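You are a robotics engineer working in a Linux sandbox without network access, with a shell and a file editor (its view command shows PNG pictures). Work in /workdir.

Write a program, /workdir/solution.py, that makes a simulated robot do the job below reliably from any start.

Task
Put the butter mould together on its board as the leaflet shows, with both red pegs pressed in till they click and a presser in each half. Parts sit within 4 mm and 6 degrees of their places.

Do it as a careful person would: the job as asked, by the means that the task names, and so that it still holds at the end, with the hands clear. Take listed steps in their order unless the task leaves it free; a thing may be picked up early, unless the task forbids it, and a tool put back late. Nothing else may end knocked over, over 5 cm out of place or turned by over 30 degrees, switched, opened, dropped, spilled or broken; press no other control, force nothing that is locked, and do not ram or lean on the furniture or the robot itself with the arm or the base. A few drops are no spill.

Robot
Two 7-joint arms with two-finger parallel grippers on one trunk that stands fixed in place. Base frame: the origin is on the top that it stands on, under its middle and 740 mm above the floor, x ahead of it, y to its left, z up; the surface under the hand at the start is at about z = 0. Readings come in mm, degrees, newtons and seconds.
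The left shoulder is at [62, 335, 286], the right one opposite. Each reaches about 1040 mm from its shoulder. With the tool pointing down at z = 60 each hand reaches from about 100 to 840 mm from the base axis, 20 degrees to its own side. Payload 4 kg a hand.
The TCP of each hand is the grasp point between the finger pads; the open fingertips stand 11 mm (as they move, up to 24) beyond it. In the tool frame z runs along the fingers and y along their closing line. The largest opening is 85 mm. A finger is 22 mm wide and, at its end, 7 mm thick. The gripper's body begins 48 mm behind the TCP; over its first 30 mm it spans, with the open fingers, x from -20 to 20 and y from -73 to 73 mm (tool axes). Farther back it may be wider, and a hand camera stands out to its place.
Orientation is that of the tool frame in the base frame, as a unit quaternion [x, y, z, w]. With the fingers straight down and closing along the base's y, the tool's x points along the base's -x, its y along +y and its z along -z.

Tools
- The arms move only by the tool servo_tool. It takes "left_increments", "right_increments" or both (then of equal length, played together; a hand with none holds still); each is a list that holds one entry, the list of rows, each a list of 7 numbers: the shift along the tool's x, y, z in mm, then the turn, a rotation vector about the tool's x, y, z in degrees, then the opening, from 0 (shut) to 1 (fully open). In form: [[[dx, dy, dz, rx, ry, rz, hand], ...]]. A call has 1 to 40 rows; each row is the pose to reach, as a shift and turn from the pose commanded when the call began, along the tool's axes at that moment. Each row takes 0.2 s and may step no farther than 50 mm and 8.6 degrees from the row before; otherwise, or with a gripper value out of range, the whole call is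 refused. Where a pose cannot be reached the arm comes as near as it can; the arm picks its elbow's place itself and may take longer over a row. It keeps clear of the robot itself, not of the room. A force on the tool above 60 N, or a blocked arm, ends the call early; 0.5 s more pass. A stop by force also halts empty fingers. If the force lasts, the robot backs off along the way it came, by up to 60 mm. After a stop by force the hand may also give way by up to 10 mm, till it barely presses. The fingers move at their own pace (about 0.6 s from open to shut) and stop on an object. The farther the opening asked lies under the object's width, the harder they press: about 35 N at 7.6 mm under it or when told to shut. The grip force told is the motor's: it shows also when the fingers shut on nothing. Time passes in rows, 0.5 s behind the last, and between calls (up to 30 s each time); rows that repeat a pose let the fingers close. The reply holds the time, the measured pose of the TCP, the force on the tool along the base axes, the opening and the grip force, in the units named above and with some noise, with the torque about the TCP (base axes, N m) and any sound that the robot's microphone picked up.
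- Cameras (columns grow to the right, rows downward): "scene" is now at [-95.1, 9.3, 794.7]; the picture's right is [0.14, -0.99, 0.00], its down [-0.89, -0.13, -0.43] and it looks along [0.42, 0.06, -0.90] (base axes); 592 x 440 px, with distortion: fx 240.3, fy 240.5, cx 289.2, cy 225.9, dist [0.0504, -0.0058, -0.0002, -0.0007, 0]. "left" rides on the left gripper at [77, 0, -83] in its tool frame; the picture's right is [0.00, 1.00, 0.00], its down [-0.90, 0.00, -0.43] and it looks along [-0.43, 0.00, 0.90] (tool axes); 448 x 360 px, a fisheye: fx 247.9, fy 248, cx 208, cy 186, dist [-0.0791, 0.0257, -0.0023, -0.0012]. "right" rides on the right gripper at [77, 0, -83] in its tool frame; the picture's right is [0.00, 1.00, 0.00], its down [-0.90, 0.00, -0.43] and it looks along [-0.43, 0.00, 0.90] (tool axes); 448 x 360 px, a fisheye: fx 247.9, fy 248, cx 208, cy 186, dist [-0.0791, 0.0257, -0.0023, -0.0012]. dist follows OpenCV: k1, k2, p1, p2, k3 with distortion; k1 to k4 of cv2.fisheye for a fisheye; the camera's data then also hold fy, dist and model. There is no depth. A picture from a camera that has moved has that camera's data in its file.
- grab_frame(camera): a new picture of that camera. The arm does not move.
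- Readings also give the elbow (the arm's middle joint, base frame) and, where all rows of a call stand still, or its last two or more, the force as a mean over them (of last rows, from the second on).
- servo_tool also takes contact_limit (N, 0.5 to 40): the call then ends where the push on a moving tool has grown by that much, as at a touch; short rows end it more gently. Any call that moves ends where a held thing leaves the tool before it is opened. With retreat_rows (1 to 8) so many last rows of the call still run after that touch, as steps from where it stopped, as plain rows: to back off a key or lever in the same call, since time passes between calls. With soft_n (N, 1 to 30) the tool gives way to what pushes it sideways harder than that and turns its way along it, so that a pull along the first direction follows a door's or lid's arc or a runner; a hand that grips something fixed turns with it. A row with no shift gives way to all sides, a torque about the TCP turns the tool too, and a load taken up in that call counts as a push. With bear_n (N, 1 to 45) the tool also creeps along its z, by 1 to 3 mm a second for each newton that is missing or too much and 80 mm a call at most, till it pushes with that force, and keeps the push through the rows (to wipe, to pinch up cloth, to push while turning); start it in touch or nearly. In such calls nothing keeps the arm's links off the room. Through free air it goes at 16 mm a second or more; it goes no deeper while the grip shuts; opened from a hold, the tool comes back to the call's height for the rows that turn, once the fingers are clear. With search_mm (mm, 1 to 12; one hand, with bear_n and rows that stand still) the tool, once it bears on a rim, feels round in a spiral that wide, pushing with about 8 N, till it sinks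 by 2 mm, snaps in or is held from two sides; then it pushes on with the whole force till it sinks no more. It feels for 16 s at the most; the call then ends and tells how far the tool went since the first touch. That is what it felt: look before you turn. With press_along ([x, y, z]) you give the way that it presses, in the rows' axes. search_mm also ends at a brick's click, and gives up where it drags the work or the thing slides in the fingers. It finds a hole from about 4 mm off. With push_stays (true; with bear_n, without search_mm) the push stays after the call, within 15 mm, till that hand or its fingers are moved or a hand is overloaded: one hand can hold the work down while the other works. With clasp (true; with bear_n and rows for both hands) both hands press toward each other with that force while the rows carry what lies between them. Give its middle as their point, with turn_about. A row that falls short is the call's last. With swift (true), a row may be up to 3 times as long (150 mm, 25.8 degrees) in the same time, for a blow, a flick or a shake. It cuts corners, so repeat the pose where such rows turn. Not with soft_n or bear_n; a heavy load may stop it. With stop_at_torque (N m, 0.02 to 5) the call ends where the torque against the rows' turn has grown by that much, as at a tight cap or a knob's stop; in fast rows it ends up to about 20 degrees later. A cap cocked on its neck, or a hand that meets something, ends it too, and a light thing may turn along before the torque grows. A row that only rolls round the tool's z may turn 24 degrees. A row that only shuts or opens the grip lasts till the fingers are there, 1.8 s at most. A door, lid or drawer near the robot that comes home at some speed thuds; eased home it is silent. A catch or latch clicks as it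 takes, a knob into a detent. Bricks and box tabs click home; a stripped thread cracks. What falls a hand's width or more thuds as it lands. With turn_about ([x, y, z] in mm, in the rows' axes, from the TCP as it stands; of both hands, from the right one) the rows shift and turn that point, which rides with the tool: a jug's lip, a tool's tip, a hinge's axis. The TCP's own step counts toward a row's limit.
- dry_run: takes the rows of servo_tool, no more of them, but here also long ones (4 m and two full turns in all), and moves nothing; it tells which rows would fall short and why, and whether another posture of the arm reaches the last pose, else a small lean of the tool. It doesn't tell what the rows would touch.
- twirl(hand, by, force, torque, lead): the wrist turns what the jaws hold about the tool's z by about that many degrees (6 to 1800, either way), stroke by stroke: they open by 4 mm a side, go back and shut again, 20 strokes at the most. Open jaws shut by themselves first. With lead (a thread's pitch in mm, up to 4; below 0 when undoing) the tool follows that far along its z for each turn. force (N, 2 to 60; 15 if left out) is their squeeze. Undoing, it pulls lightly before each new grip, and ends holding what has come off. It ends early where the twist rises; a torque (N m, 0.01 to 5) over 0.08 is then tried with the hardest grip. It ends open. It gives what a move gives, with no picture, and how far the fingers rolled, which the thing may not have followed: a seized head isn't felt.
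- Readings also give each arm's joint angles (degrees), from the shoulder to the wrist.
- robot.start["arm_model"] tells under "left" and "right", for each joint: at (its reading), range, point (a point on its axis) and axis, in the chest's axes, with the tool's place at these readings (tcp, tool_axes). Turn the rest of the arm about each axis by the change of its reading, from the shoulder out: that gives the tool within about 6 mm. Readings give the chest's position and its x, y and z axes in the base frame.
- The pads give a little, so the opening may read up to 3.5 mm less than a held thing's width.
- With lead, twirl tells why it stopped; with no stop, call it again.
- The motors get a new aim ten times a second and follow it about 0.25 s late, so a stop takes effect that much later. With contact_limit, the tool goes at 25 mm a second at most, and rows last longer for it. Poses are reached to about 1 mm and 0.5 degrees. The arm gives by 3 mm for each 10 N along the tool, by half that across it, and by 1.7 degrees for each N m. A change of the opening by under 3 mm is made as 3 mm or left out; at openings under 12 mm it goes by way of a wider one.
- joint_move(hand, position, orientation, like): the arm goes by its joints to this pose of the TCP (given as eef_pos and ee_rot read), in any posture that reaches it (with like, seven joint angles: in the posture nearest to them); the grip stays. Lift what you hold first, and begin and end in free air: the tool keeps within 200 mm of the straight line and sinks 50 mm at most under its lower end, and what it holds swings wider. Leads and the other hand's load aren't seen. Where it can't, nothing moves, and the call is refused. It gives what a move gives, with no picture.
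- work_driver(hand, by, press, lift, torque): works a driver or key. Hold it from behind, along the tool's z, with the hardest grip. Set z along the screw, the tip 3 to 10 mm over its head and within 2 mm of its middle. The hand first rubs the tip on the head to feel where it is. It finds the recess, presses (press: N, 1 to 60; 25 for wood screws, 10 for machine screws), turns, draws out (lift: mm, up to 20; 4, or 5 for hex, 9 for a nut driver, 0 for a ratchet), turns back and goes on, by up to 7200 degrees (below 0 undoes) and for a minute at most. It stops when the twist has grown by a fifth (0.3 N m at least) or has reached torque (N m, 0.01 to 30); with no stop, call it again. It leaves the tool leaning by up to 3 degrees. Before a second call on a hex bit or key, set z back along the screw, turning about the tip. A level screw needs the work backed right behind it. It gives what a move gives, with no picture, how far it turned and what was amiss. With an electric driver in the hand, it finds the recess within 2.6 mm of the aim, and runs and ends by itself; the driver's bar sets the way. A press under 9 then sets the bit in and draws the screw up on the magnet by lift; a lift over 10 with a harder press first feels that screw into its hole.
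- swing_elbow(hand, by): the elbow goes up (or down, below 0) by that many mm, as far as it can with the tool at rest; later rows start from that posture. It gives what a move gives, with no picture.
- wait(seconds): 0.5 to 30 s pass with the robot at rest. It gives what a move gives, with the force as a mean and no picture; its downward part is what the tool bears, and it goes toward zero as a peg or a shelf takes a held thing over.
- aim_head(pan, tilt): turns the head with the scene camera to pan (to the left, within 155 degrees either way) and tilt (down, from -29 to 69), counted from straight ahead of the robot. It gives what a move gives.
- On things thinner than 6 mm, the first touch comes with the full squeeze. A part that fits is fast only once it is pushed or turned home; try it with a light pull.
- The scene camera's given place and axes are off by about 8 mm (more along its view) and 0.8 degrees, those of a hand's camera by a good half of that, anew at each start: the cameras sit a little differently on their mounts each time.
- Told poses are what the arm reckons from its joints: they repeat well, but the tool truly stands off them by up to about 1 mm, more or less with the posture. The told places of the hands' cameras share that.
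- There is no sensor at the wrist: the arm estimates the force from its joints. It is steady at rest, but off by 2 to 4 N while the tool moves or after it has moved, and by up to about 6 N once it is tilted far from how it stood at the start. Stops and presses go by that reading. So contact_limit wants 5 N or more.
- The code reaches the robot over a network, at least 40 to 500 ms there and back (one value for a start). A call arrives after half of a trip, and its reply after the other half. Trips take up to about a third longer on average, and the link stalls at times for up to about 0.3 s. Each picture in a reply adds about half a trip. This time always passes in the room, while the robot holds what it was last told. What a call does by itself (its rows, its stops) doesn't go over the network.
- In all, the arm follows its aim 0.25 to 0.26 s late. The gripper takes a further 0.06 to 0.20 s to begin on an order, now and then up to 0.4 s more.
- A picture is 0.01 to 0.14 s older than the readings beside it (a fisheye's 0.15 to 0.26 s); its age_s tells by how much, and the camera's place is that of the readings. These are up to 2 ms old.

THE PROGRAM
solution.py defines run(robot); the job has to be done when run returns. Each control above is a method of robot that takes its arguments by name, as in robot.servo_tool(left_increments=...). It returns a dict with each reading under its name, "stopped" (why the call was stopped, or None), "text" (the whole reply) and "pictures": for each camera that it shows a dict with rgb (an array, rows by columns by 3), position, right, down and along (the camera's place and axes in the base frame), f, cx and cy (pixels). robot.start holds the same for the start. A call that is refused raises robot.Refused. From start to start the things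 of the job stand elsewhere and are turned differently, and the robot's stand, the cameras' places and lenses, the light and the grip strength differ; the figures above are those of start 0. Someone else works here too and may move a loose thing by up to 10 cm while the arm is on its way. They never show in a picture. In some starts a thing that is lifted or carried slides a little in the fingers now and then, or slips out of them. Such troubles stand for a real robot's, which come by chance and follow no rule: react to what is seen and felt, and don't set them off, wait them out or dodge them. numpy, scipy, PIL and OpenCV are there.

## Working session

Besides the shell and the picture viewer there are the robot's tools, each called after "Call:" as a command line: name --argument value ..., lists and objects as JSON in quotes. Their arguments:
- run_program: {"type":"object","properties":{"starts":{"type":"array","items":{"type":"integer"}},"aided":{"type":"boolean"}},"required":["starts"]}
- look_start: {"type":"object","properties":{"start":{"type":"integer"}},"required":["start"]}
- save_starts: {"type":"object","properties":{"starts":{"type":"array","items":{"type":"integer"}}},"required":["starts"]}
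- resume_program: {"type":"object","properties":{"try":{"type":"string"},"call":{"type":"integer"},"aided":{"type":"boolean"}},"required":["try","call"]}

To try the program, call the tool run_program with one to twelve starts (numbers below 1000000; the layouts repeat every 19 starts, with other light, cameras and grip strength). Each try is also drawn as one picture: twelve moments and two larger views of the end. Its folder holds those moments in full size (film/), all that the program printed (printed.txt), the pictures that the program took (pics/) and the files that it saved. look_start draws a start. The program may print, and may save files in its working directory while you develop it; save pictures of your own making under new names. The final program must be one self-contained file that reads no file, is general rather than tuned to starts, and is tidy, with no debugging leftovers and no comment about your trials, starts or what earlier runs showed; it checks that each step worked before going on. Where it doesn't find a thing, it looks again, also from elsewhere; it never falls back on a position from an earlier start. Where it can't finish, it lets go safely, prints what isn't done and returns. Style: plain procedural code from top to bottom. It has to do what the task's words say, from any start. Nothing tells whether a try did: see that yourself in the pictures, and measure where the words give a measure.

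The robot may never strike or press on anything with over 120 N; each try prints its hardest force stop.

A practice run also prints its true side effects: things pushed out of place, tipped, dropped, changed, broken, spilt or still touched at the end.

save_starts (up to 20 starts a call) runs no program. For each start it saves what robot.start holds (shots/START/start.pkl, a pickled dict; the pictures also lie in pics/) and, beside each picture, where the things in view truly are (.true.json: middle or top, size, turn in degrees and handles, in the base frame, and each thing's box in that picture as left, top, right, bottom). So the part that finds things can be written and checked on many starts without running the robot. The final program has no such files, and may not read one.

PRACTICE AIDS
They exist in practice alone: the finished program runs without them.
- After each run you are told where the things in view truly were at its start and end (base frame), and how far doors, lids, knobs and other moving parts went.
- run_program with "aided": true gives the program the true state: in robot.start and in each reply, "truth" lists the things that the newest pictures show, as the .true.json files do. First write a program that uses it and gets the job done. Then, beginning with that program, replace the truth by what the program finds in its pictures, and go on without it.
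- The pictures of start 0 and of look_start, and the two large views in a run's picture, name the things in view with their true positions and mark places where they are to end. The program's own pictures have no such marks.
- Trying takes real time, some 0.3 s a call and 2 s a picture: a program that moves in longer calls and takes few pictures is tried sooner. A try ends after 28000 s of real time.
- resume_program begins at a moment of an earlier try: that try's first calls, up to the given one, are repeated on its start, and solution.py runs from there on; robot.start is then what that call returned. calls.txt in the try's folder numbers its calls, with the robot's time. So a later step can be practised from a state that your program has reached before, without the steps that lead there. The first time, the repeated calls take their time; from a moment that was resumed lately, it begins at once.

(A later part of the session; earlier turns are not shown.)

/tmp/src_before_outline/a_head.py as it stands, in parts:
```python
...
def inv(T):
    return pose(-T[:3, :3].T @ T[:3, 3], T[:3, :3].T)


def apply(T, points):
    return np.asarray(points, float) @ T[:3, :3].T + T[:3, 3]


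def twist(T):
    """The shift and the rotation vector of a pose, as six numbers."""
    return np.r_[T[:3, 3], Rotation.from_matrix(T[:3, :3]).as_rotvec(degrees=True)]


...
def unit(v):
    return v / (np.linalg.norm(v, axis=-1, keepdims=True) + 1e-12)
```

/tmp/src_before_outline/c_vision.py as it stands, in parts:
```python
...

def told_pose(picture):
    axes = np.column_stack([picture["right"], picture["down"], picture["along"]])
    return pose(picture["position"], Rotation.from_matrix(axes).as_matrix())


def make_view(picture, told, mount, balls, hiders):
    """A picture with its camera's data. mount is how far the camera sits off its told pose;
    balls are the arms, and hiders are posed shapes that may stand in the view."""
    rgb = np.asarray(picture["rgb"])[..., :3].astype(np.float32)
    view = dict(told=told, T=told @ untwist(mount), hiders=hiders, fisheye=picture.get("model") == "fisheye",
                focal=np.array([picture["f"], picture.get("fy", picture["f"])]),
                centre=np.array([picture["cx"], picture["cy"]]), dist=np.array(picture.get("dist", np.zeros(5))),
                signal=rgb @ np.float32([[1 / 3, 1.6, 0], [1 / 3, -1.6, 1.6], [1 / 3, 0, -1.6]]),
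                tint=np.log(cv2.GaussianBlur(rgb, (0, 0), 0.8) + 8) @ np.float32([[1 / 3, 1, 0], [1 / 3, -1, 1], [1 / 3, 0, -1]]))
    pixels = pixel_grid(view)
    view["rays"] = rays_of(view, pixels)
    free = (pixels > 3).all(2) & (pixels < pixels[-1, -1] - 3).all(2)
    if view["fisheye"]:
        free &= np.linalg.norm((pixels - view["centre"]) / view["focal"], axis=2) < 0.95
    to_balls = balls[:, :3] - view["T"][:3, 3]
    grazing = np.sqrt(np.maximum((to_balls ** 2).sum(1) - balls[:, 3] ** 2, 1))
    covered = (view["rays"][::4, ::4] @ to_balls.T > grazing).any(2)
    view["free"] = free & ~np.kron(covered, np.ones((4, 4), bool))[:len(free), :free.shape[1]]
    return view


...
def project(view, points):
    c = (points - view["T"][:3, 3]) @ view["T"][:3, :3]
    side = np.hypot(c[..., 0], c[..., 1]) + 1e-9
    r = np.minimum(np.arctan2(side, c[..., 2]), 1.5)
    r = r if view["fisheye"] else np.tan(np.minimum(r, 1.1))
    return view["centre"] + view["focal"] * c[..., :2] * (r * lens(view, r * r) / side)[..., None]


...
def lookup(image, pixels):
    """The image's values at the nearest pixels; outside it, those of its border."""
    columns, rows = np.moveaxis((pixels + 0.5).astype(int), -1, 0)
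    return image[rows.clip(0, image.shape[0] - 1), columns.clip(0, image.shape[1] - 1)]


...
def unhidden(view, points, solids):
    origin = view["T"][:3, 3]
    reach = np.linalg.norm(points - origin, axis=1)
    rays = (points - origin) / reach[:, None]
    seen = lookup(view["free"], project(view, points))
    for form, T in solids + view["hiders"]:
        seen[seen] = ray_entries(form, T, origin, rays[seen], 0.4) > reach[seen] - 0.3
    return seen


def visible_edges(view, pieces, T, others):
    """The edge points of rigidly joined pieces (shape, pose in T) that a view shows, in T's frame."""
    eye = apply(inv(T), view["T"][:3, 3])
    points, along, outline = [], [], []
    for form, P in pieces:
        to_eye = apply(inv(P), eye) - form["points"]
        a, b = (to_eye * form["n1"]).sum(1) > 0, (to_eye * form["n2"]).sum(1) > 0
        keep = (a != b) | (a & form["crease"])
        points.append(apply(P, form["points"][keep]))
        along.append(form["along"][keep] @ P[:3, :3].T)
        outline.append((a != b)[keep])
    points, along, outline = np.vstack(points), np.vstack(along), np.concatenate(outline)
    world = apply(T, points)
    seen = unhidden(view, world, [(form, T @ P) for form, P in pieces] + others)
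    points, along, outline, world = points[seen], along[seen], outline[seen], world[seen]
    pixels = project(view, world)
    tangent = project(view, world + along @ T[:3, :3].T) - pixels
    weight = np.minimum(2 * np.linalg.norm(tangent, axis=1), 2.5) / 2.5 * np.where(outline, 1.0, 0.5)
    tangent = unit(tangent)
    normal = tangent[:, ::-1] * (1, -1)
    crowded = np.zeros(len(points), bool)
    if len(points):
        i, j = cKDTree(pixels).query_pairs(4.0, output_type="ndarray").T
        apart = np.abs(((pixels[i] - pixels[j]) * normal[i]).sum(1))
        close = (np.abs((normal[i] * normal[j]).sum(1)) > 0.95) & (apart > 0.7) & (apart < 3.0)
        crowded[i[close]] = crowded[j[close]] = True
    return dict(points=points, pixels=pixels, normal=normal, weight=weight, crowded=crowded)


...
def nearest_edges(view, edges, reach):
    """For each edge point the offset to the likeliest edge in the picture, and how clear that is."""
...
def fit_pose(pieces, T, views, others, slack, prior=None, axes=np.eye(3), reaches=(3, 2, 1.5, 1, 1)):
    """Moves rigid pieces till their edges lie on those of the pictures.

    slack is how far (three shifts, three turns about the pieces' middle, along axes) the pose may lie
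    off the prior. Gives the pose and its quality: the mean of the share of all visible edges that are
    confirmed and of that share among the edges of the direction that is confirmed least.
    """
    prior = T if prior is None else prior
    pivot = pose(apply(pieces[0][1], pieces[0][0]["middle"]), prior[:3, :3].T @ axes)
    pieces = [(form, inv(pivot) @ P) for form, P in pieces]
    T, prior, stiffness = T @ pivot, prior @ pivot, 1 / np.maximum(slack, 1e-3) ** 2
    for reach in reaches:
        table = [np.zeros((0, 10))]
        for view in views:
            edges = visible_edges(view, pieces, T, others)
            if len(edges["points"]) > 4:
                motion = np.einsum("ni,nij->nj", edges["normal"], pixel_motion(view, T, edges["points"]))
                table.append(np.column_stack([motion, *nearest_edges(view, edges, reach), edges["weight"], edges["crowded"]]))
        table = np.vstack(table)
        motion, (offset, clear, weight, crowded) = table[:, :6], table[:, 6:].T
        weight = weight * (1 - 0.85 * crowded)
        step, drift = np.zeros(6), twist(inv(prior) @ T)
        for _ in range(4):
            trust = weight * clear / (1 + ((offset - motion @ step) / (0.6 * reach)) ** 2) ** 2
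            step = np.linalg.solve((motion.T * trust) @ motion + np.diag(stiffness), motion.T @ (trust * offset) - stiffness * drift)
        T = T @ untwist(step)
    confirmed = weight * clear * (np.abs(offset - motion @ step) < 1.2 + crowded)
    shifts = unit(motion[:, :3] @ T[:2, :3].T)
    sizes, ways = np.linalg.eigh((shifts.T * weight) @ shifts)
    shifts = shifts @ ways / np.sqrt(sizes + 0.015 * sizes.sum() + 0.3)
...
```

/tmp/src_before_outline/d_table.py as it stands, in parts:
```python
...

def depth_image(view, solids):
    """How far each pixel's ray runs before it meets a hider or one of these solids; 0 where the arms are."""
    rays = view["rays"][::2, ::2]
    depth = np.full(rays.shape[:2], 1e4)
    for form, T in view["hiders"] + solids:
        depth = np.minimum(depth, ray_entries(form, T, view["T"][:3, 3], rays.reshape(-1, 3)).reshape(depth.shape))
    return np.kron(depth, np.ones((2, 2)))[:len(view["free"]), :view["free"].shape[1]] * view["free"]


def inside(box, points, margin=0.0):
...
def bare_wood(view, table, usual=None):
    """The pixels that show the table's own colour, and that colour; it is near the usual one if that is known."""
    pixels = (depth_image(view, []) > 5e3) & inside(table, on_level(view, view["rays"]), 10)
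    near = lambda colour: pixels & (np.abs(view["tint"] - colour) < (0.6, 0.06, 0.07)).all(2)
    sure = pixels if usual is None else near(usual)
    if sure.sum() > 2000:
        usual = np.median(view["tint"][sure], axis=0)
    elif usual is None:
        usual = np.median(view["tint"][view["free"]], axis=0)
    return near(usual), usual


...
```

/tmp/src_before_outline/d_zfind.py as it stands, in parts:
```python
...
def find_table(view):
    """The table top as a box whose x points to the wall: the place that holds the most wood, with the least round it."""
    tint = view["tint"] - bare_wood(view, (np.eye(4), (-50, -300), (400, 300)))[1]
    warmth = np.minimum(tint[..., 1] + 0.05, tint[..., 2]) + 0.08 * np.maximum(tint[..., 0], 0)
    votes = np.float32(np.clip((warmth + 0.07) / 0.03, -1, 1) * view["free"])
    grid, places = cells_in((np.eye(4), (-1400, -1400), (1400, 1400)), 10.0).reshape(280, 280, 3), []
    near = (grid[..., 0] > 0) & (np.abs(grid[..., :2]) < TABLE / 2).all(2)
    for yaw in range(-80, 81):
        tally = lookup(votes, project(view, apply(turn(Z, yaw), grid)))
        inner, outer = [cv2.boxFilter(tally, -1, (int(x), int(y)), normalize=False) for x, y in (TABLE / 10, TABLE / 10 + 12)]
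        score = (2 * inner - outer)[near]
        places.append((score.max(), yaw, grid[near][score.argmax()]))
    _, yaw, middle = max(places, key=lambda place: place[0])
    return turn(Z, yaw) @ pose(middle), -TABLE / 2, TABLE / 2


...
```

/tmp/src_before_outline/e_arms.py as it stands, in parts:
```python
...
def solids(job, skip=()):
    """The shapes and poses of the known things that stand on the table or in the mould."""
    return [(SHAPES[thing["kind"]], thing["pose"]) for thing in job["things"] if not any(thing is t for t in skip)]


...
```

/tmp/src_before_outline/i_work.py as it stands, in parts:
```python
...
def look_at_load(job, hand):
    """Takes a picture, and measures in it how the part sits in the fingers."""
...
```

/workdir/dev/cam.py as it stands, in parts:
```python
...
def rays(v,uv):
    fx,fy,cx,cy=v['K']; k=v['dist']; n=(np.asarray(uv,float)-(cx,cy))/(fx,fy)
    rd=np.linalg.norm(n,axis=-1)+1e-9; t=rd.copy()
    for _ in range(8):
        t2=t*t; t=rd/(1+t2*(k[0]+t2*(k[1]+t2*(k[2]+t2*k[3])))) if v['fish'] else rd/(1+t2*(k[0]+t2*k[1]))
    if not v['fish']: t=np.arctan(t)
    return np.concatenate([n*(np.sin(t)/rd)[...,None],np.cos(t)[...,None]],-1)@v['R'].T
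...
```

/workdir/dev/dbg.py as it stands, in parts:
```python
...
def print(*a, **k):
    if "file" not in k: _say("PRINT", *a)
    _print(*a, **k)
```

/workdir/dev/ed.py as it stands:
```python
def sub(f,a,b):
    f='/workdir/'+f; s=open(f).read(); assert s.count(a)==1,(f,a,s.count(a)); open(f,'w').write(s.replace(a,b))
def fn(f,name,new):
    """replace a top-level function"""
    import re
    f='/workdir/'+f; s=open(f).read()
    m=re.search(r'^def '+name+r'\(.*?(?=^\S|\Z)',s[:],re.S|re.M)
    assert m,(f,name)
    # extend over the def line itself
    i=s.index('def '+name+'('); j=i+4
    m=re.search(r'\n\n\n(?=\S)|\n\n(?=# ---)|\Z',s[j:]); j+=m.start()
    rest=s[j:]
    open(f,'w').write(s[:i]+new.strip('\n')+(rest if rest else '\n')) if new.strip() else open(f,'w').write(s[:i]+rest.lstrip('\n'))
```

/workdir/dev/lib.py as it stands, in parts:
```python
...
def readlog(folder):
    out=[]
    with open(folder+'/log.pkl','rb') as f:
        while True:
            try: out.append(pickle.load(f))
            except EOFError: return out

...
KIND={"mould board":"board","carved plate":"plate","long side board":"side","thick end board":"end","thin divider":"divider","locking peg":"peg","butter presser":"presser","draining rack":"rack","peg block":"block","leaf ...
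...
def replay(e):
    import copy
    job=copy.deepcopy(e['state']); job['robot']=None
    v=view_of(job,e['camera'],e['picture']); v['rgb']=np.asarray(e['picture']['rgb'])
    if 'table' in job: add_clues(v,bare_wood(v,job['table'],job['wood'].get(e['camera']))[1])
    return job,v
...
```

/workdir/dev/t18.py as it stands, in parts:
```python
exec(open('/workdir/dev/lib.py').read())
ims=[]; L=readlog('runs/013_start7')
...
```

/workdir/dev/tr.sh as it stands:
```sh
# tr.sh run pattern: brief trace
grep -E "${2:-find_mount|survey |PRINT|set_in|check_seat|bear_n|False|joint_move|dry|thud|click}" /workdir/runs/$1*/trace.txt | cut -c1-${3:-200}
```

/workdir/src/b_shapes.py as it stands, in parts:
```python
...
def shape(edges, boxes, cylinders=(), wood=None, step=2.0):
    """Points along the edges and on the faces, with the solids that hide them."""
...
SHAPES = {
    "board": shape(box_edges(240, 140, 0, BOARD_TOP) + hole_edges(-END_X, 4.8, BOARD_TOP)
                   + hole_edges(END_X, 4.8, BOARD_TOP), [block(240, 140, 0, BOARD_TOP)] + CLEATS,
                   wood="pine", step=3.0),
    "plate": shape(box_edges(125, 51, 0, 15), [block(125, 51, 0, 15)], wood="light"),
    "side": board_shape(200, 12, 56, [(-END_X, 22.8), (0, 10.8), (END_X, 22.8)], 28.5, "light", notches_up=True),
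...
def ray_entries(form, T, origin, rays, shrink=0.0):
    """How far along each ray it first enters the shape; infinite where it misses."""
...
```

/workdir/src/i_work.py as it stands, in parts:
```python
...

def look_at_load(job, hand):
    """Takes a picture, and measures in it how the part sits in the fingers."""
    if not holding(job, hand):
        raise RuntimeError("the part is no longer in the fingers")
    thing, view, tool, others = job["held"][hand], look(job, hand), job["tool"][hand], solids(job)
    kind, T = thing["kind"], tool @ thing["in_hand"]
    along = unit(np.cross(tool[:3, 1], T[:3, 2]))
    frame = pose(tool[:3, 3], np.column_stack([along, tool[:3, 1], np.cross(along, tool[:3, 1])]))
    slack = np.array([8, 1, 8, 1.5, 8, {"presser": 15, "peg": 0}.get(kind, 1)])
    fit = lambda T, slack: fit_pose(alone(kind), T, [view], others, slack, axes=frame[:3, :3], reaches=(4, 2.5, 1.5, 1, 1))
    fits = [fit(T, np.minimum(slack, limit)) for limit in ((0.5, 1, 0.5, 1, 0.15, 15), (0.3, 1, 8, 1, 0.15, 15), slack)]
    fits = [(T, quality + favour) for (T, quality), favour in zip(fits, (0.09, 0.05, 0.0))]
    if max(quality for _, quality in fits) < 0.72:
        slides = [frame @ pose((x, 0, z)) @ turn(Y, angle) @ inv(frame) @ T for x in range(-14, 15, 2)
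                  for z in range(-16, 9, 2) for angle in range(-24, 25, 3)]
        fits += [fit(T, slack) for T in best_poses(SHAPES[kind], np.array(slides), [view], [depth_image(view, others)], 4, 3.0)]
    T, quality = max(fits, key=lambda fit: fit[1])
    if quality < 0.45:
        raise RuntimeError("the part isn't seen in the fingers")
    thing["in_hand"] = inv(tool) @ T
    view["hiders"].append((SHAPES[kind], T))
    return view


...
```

View /workdir/dev/m.png

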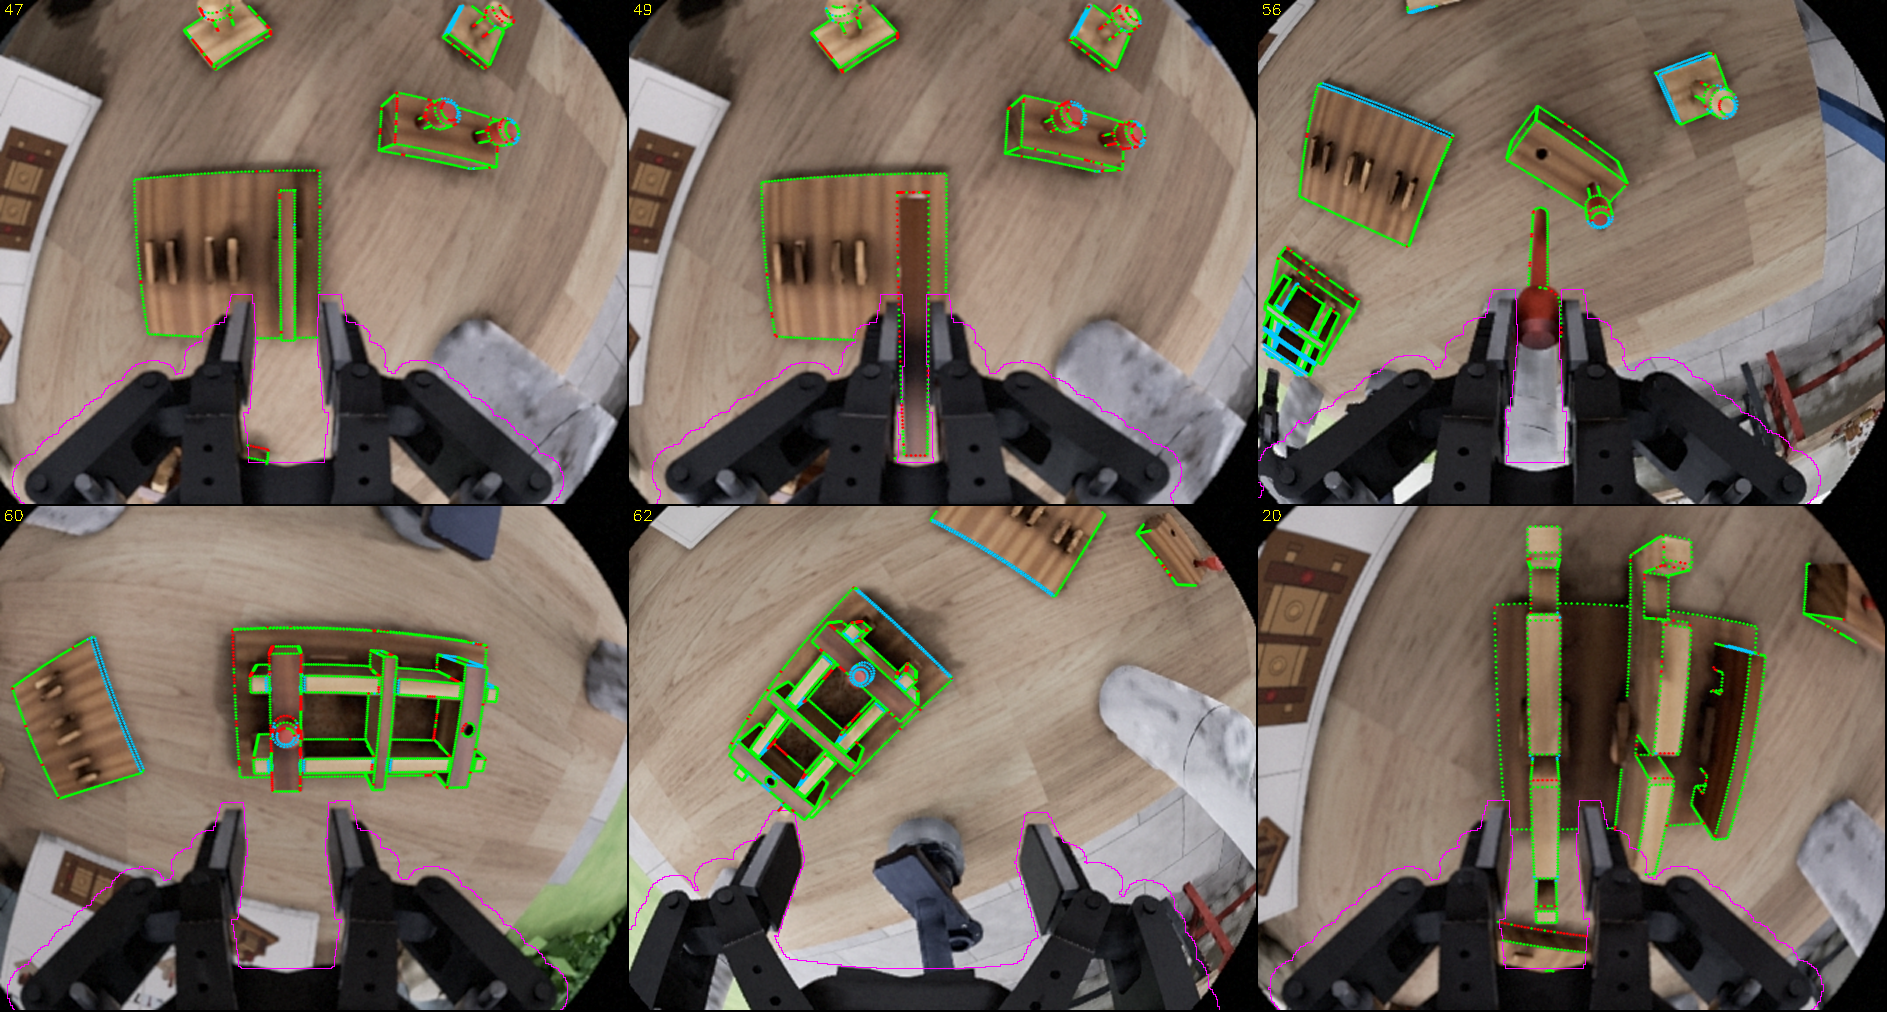

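```bash
cd /workdir && cat > /tmp/e.py <<'EOF'
exec(open('/workdir/dev/ed.py').read())
f='src/c_vision.py'
sub(f,'''    covered = (view["rays"][::4, ::4] @ to_balls.T > grazing).any(2)
    view["free"] = free & ~np.kron(covered, np.ones((4, 4), bool))[:len(free), :free.shape[1]]
''','''    depth = np.where(view["rays"][::4, ::4] @ to_balls.T > grazing, grazing - balls[:, 3], FAR).min(2)
    view["depth"] = free * np.kron(depth, np.ones((4, 4)))[:len(free), :free.shape[1]]
''')
sub(f,'''seen = lookup(view["free"], project(view, points))''','''seen = lookup(view["depth"], project(view, points)) > reach''')
sub(f,'''def told_pose(picture):''','''FAR = 1e4  # the depth of a pixel that nothing known stands in front of


def told_pose(picture):''')
sub(f,'''    points, along, outline = [], [], []
''','''    points, along, outward, outline = [], [], [], []
''')
sub(f,'''        outline.append((a != b)[keep])
    points, along, outline = np.vstack(points), np.vstack(along), np.concatenate(outline)
    world = apply(T, points)
    seen = unhidden(view, world, [(form, T @ P) for form, P in pieces] + others)
    points, along, outline, world = points[seen], along[seen], outline[seen], world[seen]
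    pixels = project(view, world)
    tangent = project(view, world + along @ T[:3, :3].T) - pixels
''','''        outward.append(unit(form["n1"] + form["n2"])[keep] @ P[:3, :3].T)
        outline.append((a != b)[keep])
    seen = unhidden(view, apply(T, np.vstack(points)), [(form, T @ P) for form, P in pieces] + others)
    points, along, outward, outline = [np.concatenate(rows)[seen] for rows in (points, along, outward, outline)]
    pixels = project(view, apply(T, points))
    tangent, swell = [project(view, apply(T, points + way)) - pixels for way in (along, outward)]
''')
sub(f,'''return dict(points=points, pixels=pixels, normal=normal, weight=weight, crowded=crowded)''',
'''return dict(points=points, pixels=pixels, normal=normal, weight=weight, crowded=crowded, swell=(swell * normal).sum(1))''')
sub(f,'''    off the prior. Gives''','''    off the prior; the edges may also lie a little inside the shapes, being bevelled. Gives''')
sub(f,'''1 / np.maximum(slack, 1e-3) ** 2
''','''1 / np.r_[np.maximum(slack, 1e-3), SWELL] ** 2
''')
sub(f,'''table = [np.zeros((0, 10))]''','''table = [np.zeros((0, 11))]''')
sub(f,'''table.append(np.column_stack([motion, *nearest_edges(view, edges, reach), edges["weight"], edges["crowded"]]))''',
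'''table.append(np.column_stack([motion, edges["swell"], *nearest_edges(view, edges, reach), edges["weight"],
                                              edges["crowded"]]))''')
sub(f,'''table[:, :6], table[:, 6:].T''','''table[:, :7], table[:, 7:].T''')
sub(f,'''step, drift = np.zeros(6), twist(inv(prior) @ T)''','''step, drift = np.r_[np.zeros(6), -BEVEL], np.r_[twist(inv(prior) @ T), BEVEL]''')
sub(f,'''FAR = 1e4''','''BEVEL, SWELL = 0.2, 0.15
FAR = 1e4''')
f='src/d_table.py'
fn(f,'depth_image','''
def depth_image(view, solids):
    """How far each pixel's ray runs before it meets the robot, a hider or one of these solids."""
    rays, (height, width) = view["rays"][::2, ::2], view["depth"].shape
    depth = np.full(rays.shape[:2], FAR)
    for form, T in view["hiders"] + solids:
        depth = np.minimum(depth, ray_entries(form, T, view["T"][:3, 3], rays.reshape(-1, 3)).reshape(depth.shape))
    return np.minimum(np.kron(depth, np.ones((2, 2)))[:height, :width], view["depth"])
''')
sub(f,'(depth_image(view, []) > 5e3)','(depth_image(view, []) == FAR)')
sub(f,'view["tint"][view["free"]]','view["tint"][view["depth"] == FAR]')
sub('src/d_zfind.py','* view["free"])','* (view["depth"] == FAR))')
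EOF
python /tmp/e.py && grep -n '"free"' src/* dev/lib.py; cat > dev/t19.py <<'EOF'
exec(open('/workdir/dev/lib.py').read())
# in-hand fits against the truth
data=[]
for f in sorted(glob.glob('/workdir/runs/0*/log.pkl')):
    if f.split('/')[-2][:3] not in sys.argv[1].split(','): continue
    L=readlog(f[:-8])
    for i,e in enumerate(L):
        if 'look_at_load' in e['stack'] and e['truth']:
            data.append((f.split('/')[-2],i,e,'take' in e['stack']))
views=[replay(e) for _,_,e,_ in data]
def evaluate(verbose):
    global look
    errs={}
    for (name,i,e,first),(job,v) in zip(data,views):
        h=e['camera']; th=job['held'][h]
        if first: prior=e['state']['held'][h]['in_hand']
        elif name!=last: continue
        last=name
        th['in_hand']=prior; v['hiders']=v['hiders'][:1]
        look=lambda job,hand: v
        try: look_at_load(job,h)
        except RuntimeError as ex: print(name,i,ex); continue
        prior=th['in_hand']; T=job['tool'][h]@prior; c=apply(T,SHAPES[th['kind']]['middle'])
        tr=[t for t in e['truth'] if KIND[t['name']]==th['kind']]
        if not tr: continue
        t=min(tr,key=lambda t:np.linalg.norm(c-t['centre']))
        d=(c-t['centre'])@job['tool'][h][:3,:3]
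        errs.setdefault(th['kind'],[]).append(d)
        if verbose: print(name,i,th['kind'],'first' if first else '',d.round(1),np.round(twist(inv(e['state']['held'][h]['in_hand'])@prior),1) if first else '')
    for k,d in errs.items(): d=np.array(d); print('  ',k,len(d),'mean',d.mean(0),'sd',d.std(0),'max',np.abs(d).max(0))
for BEVEL,SWELL in eval(sys.argv[2]):
    print(BEVEL,SWELL); evaluate(len(sys.argv)>3)
EOF
time python dev/t19.py 009,010,011,013 "[(0,0.001),(0.2,0.05),(0.2,0.15),(0.2,0.4)]"
```

```text
Still running in the background as job /tmp/bash_jobs.1000/2b5547745981 (pid 3810).
```

```bash
cat /tmp/bash_jobs.1000/2b5547745981/stdout /tmp/bash_jobs.1000/2b5547745981/stderr; ps aux | grep t19 | head; free -m
```

```text
agent     3846  6.4  0.0   4320   360 ?        S    23:42   0:06 grep t19
               total        used        free      shared  buff/cache   available
Mem:            3984         248        3837          13          46        3736
Swap:              0           0           0
```

```bash
cd /workdir && cat > dev/t19.py <<'EOF'
exec(open('/workdir/dev/lib.py').read())
# in-hand fits against the truth
configs=eval(sys.argv[2]); verbose=len(sys.argv)>3
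errs=[{} for _ in configs]
for f in sorted(glob.glob('/workdir/runs/0*/log.pkl')):
    name=f.split('/')[-2]
    if name[:3] not in sys.argv[1].split(','): continue
    priors=None
    for i,e in enumerate(readlog(f[:-8])):
        if 'look_at_load' not in e['stack'] or not e['truth']: continue
        h=e['camera']; first='take' in e['stack']
        if first: priors=[e['state']['held'][h]['in_hand']]*len(configs)
        if priors is None: continue
        job,v=replay(e); th=job['held'][h]; look=lambda job,hand: v
        for k,cfg in enumerate(configs):
            exec(cfg); th['in_hand']=priors[k]; v['hiders']=v['hiders'][:1]
            try: look_at_load(job,h)
            except RuntimeError as ex: print(name,i,ex); continue
            priors[k]=th['in_hand']; T=job['tool'][h]@priors[k]; c=apply(T,SHAPES[th['kind']]['middle'])
            tr=[t for t in e['truth'] if KIND[t['name']]==th['kind']]
            if not tr: continue
            t=min(tr,key=lambda t:np.linalg.norm(c-t['centre']))
            d=(c-t['centre'])@job['tool'][h][:3,:3]
            if np.linalg.norm(d)>25: continue
            errs[k].setdefault(th['kind'],[]).append(d)
            if verbose: print(name,i,th['kind'],'first' if first else '',d.round(1),np.round(twist(inv(e['state']['held'][h]['in_hand'])@priors[k]),1) if first else '')
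for cfg,er in zip(configs,errs):
    print(cfg)
    for k,d in er.items(): d=np.array(d); print('  ',k,len(d),'mean',d.mean(0),'sd',d.std(0),'max',np.abs(d).max(0))
EOF
time timeout 500 python dev/t19.py 009,010,011,013 "['BEVEL,SWELL=0,0.001','BEVEL,SWELL=0.2,0.05','BEVEL,SWELL=0.2,0.3']"
```

```text
BEVEL,SWELL=0,0.001
   plate 40 mean [-1.28  0.35  1.17] sd [0.82 0.65 0.64] max [3.61 1.35 2.39]
   side 73 mean [-0.41  0.33 -0.06] sd [0.6  0.51 1.03] max [2.22 1.66 4.92]
   end 73 mean [-0.91  0.54  1.02] sd [0.46 0.46 0.75] max [2.21 1.7  2.65]
   peg 17 mean [0.59 0.29 0.49] sd [6.05 0.5  1.47] max [21.33  1.46  5.13]
   divider 28 mean [-0.59  0.39  0.9 ] sd [1.12 0.39 1.24] max [2.74 1.06 3.21]
BEVEL,SWELL=0.2,0.05
   plate 40 mean [-0.93  0.34  0.66] sd [0.73 0.65 0.63] max [3.49 1.35 1.83]
   side 73 mean [-0.21  0.33 -0.57] sd [0.69 0.5  1.01] max [2.   1.66 5.69]
   end 73 mean [-0.54  0.53  0.4 ] sd [0.43 0.47 0.64] max [1.68 1.72 1.52]
   peg 17 mean [ 0.95  0.26 -0.14] sd [5.3  0.45 1.5 ] max [17.95  1.18  4.65]
   divider 28 mean [0.06 0.46 0.01] sd [0.9  0.41 1.18] max [2.76 1.22 3.46]
BEVEL,SWELL=0.2,0.3
   plate 40 mean [-1.02  0.34  0.75] sd [0.78 0.65 0.65] max [3.56 1.36 2.21]
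   side 73 mean [-0.34  0.34 -0.2 ] sd [0.65 0.5  1.06] max [2.08 1.65 5.63]
   end 73 mean [-0.55  0.53  0.4 ] sd [0.49 0.47 0.68] max [2.19 1.72 1.81]
   peg 17 mean [0.64 0.26 0.4 ] sd [5.32 0.45 0.68] max [17.9   1.19  2.2 ]
   divider 28 mean [-0.21  0.47  0.61] sd [0.75 0.39 0.69] max [1.85 1.37 2.11]
real	1m53.032s
user	1m50.812s
sys	0m1.670s
```

```bash
cd /workdir && sed -i 's/^BEVEL, SWELL = .*/BEVEL, SWELL = 0.25, 0.2  # how far edges lie inside the shapes as a rule, and how much that varies/' src/c_vision.py && timeout 500 python dev/t19.py 011,013 "['0']" v | grep -E "peg|side.*first|divider.*first"; sh dev/tr.sh 013_start2 "peg|PRINT|bear|set_in" 220 | tail -32
```

```text
011_start2 21 side first [-0.3  0.7  0.1] [-0.1  0.5 -0.2  0.2  0.  -0. ]
011_start2 28 side first [ 0.5 -0.3  0.8] [ 0.1 -0.4  0.1  0.1 -0.   0.2]
011_start2 49 divider first [ 0.1  0.6 -0.2] [-0.2 -0.5  0.3 -0.2  0.  -0. ]
011_start2 56 peg first [-0.9 -0.1  0.5] [ 0.   0.3  0.1  0.6 -0.  -0. ]
011_start7 21 side first [-0.3 -0.3 -0.4] [ 0.9  0.5  0.2  0.1  0.  -0. ]
011_start7 28 side first [-0.4 -0.  -0.6] [ 0.3  0.3 -0.2 -0.1  0.   0.1]
011_start7 49 divider first [-1.9  0.3 -0.7] [ 1.   0.3 -0.1 -0.5  2.   0.1]
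011_start7 56 peg first [-1.8  0.6  0.5] [ 0.5  0.9  0.1  1.2 -0.7 -0. ]
011_start7 57 peg  [-1.7  0.4  0.9] 
011_start7 58 peg  [-0.9  0.5 -0. ] 
011_start7 59 peg  [-1.   0.6  0.5] 
011_start7 60 peg  [11.9 -0.5  0.8] 
011_start7 65 peg  [22.1  1.5 -6.4] 
013_start2 21 side first [0.6 0.2 0.5] [ 0.4 -0.3 -0.4 -0.   0.   0. ]
013_start2 28 side first [-0.   0.2  0.2] [-0.1 -0.3  0.2  0.2 -0.  -0.2]
013_start2 49 divider first [ 0.4  0.5 -0. ] [ 0.2  0.3  0.  -0.1  0.   0.2]
013_start2 56 peg first [-1.6 -0.   0.9] [-0.2 -1.2  0.3 -0.6  0.   0. ]
013_start2 57 peg  [-1.2 -0.3  0.4] 
013_start2 58 peg  [-1.2  0.2  0.5] 
013_start2 59 peg  [-0.8  0.   0.3] 
013_start7 21 side first [ 0.3 -0.2  0.8] [-0.1  0.5 -1.   0.2 -0.  -0. ]
013_start7 28 side first [-0.2  0.3 -0.3] [-0.2  0.2 -0.6 -0.2 -0.   0.2]
013_start7 49 divider first [-1.1  0.3  0.9] [ 2.5  0.3 -1.1 -0.4 -1.1  0.1]
013_start7 56 peg first [-1.9  0.2  0.6] [-0.2 -0.5 -0.   0.1 -0.  -0. ]
013_start7 57 peg  [-2.  -0.1  1.1] 
013_start7 58 peg  [-1.4  0.7  0.3] 
013_start7 59 peg  [-1.6  0.2  0.1] 
   peg 15 mean [1.07 0.26 0.07] sd [6.53 0.47 1.76] max [22.11  1.5   6.44]
[40] survey plate[342.  -4.  -0.  39.   0.] board[176.  96.  -1.  97.   0.] end[365. 298.  -1.  66.   0.] end[348. 407.  -1.  -6.   0.] peg[ 263. -377.    6.   -0.    0.] side[ 143. -167.    8.   76.    0.] peg[ 216. -39
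[65] set_in over -0.2 (4.7s)
[95] set_in over 0.8 (5.7s)
[121] set_in over 1.0 (6.3s)
[143] set_in over 0.2 (12.7s)
[167] set_in over 0.2 (11.5s)
[191] set_in over -0.6 (7.2s)
[194] plan_for peg right tilt 14 cost 22 [] (2.6s)
[194] plan_for peg right tilt 27 cost 29 [] (3.4s)
[197] relocate peg True [ 261.7 -377.7    6.4   -0.     0.3] q[0.81] (0.1s)
[200] relocate peg True [ 261.2 -377.8    6.    -0.     0.3] q[0.85] (0.1s)
[218] servo_tool right {'bear_n': 13} STOP:  pos [187.8  26.5 136.4] F [-2.5  0.3 11.8] w 17.6 []
[219] servo_tool right {'bear_n': 20} STOP:  pos [187.9  27.  128.7] F [-1.3 -0.8 15.8] w 17.6 []
[220] servo_tool right {'bear_n': 25} STOP:  pos [187.1  26.5 110.3] F [-0.2 -0.8 21.7] w 17.1 []
[221] servo_tool right {'bear_n': 32} STOP:  pos [187.   26.2 101.6] F [-2.4 -5.  30.8] w 17.1 []
[222] servo_tool right {'bear_n': 38} STOP:  pos [186.9  26.3 101.5] F [-3.  -6.4 38. ] w 17.1 []
[223] servo_tool right {'bear_n': 45} STOP:  pos [186.9  26.4 101.3] F [-3.3 -8.  45.1] w 17.1 []
[224] servo_tool right {'bear_n': 45} STOP:  pos [186.9  26.4 101.3] F [-3.5 -8.  44.9] w 17.1 []
[224] set_in over -3.7 (59.2s)
[226] PRINT the right arm didn't get there (it fell short)
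[227] plan_for peg right tilt 0 cost 24 [] (11.9s)
[231] relocate peg False [185.   21.2   7.7  67.1   0.1] q[0.6, 0.67, 0.48, 0.41, 0.43] (0.3s)
[231] PRINT the peg isn't where it was
[241] relocate peg False [185.   21.2   7.7  67.1   0.1] q[0.74, 0.72, 0.63, 0.68, 0.6] (0.5s)
[249] relocate peg False [185.   21.2   7.7  67.1   0.1] q[0.73, 0.72, 0.51, 0.37, 0.63] (0.4s)
[333] PRINT not found: peg
```

```bash
cd /workdir && for s in 3 4 6; do echo == $s; grep -B7 -A1 "held thing left" runs/010_start$s/trace.txt | cut -c1-170; done; head -30 runs/010_start3/calls.txt | tail -5
```

```text
== 3
[45] plan_for plate right tilt 0 cost 26 [] (0.4s)
[48] pic 12 right fill/take/look
[48] relocate plate True [394.3  26.5  -1.1  47.9   0.2] q[0.94] (0.1s)
[51] pic 13 right fill/take/look
[51] relocate plate True [394.3  26.4  -0.9  47.8   0.5] q[0.9] (0.1s)
[55] pic 14 right outer/look_at_load/look
[55] look_at_load w50.4 [  -0.4    0.5   22.9    0.     0.  -180. ] q[0.91, 0.91] (1.2s)
[56] servo_tool right {} STOP: stopped in row 6 (right hand): the held thing left the tool; pos [394.3  26.1 128.6] F [-1.4 -1.6  0.7] w 0.0 []
[56] PRINT the right arm didn't get there (stopped in row 6 (right hand): the held thing left the tool; the commanded pose is now the measured one)
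[62] pic 15 left survey/visit_station/look
--
[176] plan_for end left tilt 27 cost 24 [] (0.1s)
[179] pic 45 left fill/take/look
[179] relocate end True [248.2 454.3  -1.    4.6   0.6] q[0.92] (0.1s)
[182] pic 46 left fill/take/look
[182] relocate end True [247.4 454.   -0.6   4.6   0.3] q[0.93] (0.1s)
[186] pic 47 left outer/look_at_load/look
[186] look_at_load w22.1 [   5.8    1.2   53.9  -41.8   -0.9 -174.3] q[0.94, 0.94] (1.1s)
[187] servo_tool left {} STOP: stopped in row 6 (left hand): the held thing left the tool;  pos [253.  453.6 159.8] F [-2.8 -1.  -1.9] w 0.0 []
[187] PRINT the left arm didn't get there (stopped in row 6 (left hand): the held thing left the tool; the commanded pose is now the measured one)
[196] pic 48 left survey/visit_station/look
--
[201] plan_for end left tilt 14 cost 23 [] (0.1s)
[206] pic 50 left fill/take/look
[206] relocate end True [249.5 449.6  -1.3  18.5   0.3] q[0.92] (0.1s)
[209] pic 51 left fill/take/look
[209] relocate end True [249.6 449.4  -0.5  18.6   0.3] q[0.91] (0.1s)
[213] pic 52 left outer/look_at_load/look
[213] look_at_load w22.1 [  3.3   1.1  55.   22.    0.6 178.6] q[0.94, 0.94] (1.0s)
[214] servo_tool left {} STOP: stopped in row 4 (left hand): the held thing left the tool;  pos [252.  450.5 124.8] F [ 0.5 -2.5 -2. ] w 0.0 []
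[214] PRINT the left arm didn't get there (stopped in row 4 (left hand): the held thing left the tool; the commanded pose is now the measured one)
[220] pic 53 left survey/visit_station/look
== 4
[136] plan_for end left tilt 27 cost 31 [] (0.1s)
[139] pic 40 left fill/take/look
[139] relocate end True [308.3 432.8  -1.2 135.9   0.3] q[0.8] (0.1s)
[142] pic 41 left fill/take/look
[142] relocate end True [307.7 433.6  -1.1 135.9   0.5] q[0.8] (0.1s)
[146] pic 42 left outer/look_at_load/look
[146] look_at_load w22.1 [ -5.3  -0.2  54.8   0.3 -27.1   0. ] q[0.82, 0.86] (0.9s)
[147] servo_tool left {} STOP: stopped in row 6 (left hand): the held thing left the tool;  pos [310.7 429.2 179.8] F [ 1.   0.1 -1. ] w 0.0 []
[147] PRINT the left arm didn't get there (stopped in row 6 (left hand): the held thing left the tool; the commanded pose is now the measured one)
[152] pic 43 left survey/visit_station/look
== 6
[91] plan_for side right tilt 14 cost 17 [] (0.3s)
[94] pic 26 right fill/take/look
[94] relocate side True [ 235.7 -181.8    8.3  107.1    0.2] q[0.88] (0.1s)
[97] pic 27 right fill/take/look
[97] relocate side True [ 235.8 -181.3    7.6  107.2    0.1] q[0.87] (0.1s)
[101] pic 28 right outer/look_at_load/look
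[101] look_at_load w11.9 [20.9 -0.3 51.8  0.  14.   0. ] q[0.81, 0.83] (1.1s)
[104] servo_tool right {} STOP: stopped in row 18 (right hand): the held thing left the tool pos [228.8  67.3 224.7] F [ 0.9 -0.6 -0.8] w 0.0 ['heard: thud']
[104] PRINT the right arm didn't get there (stopped in row 18 (right hand): the held thing left the tool; the commanded pose is now the measured one)
[107] pic 29 right survey/visit_station/look
26 43.5 s dry_run
27 48.4 s servo_tool
28 48.5 s grab_frame
29 48.8 s dry_run
30 52.5 s servo_tool
```

```bash
cd /workdir && for r in 009_start3 010_start3; do echo == $r; awk '/^def take/,/^def carry/' runs/$r/solution.py; done; cat runs/009_start3/printed.txt runs/009_start4/printed.txt | cut -c1-200; grep -c set_in runs/009*/trace.txt
```

```text
== 009_start3
def take(job, thing, plan):
    """Grips a thing as planned and lifts it."""
    hand, grip, way, kind = plan["hand"], plan["grip"], plan["pick"], thing["kind"]
    width, tips = GRIPS[kind][:2]
    planned = thing["pose"]
    travel(job, hand, way["over"], way["above"], width + SPARE, [way["below"]])
    for height in (SHAPES[kind]["high"][2] - tips + 15, 0.0):
        if not relocate(job, thing, look(job, hand)):
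            forget(job, thing)
            raise RuntimeError(f"the {kind} isn't where it was")
        if max(np.divide(gap(planned, thing["pose"]), (7, 5))) > 1:
            raise RuntimeError(f"the {kind} has been moved")
        tool = shifted(thing["pose"] @ grip, height * Z)
        feel_to(job, hand, shifted(tool, (job["aim"][hand][2, 3] - tool[2, 3] - 6) * Z))
        if feel_to(job, hand, tool) > 3:
            raise RuntimeError(f"the fingers met something on their way to the {kind}")
    set_opening(job, hand, 0.0)
    forget(job, thing)
    job["held"][hand] = dict(kind=kind, in_hand=inv(grip), near=thing["pose"])
    look_at_load(job, hand)
    lift(job, hand)


def lift(job, hand):
    """Raises the hand straight up till all that it carries is over the things on the table."""
    balls = posed_balls(riding_balls(job, hand), job["aim"][hand])[0]
    rise = SAFE_HEIGHT + 3 - (balls[:, 2] - balls[:, 3]).min()
    if rise > 3:
        glide(job, hand, [shifted(job["aim"][hand], rise * share * Z) for share in (0.1, 0.25, 1)], step=max(rise / 5, 5))


def carry(job, hand, wanted):
== 010_start3
def take(job, thing, plan):
    """Grips a thing as planned and lifts it."""
    hand, grip, way, kind = plan["hand"], plan["grip"], plan["pick"], thing["kind"]
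    width, tips = GRIPS[kind][:2]
    planned = thing["pose"]
    travel(job, hand, way["over"], way["above"], width + SPARE, [way["below"]])
    for height in (SHAPES[kind]["high"][2] - tips + 15, 0.0):
        if not relocate(job, thing, [look(job, hand)]):
            job["doubted"].append(thing)
            raise RuntimeError(f"the {kind} isn't where it was")
        if max(np.divide(gap(planned, thing["pose"]), (7, 5))) > 1:
            raise RuntimeError(f"the {kind} has been moved")
        tool = shifted(thing["pose"] @ grip, height * Z)
        feel_to(job, hand, shifted(tool, (job["aim"][hand][2, 3] - tool[2, 3] - 6) * Z))
        if feel_to(job, hand, tool) > 3:
            raise RuntimeError(f"the fingers met something on their way to the {kind}")
    set_opening(job, hand, 0.0)
    forget(job, thing)
    job["held"][hand] = dict(kind=kind, in_hand=inv(grip), near=thing["pose"])
    look_at_load(job, hand)
    lift(job, hand)


def lift(job, hand):
    """Raises the hand straight up till all that it carries is over the things on the table."""
    balls = posed_balls(riding_balls(job, hand), job["aim"][hand])[0]
    rise = SAFE_HEIGHT + 3 - (balls[:, 2] - balls[:, 3]).min()
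    if rise > 3:
        glide(job, hand, [shifted(job["aim"][hand], rise * share * Z) for share in (0.1, 0.25, 1)], step=max(rise / 5, 5))


def carry(job, hand, wanted):
plate: the board isn't where it was
end: the end isn't seen in its seat
divider: no clear way for the left arm
divider: no clear way for the left arm
divider: no clear way for the left arm
peg: the board isn't where it was
runs/009_start2/trace.txt:4
runs/009_start3/trace.txt:0
runs/009_start4/trace.txt:5
```

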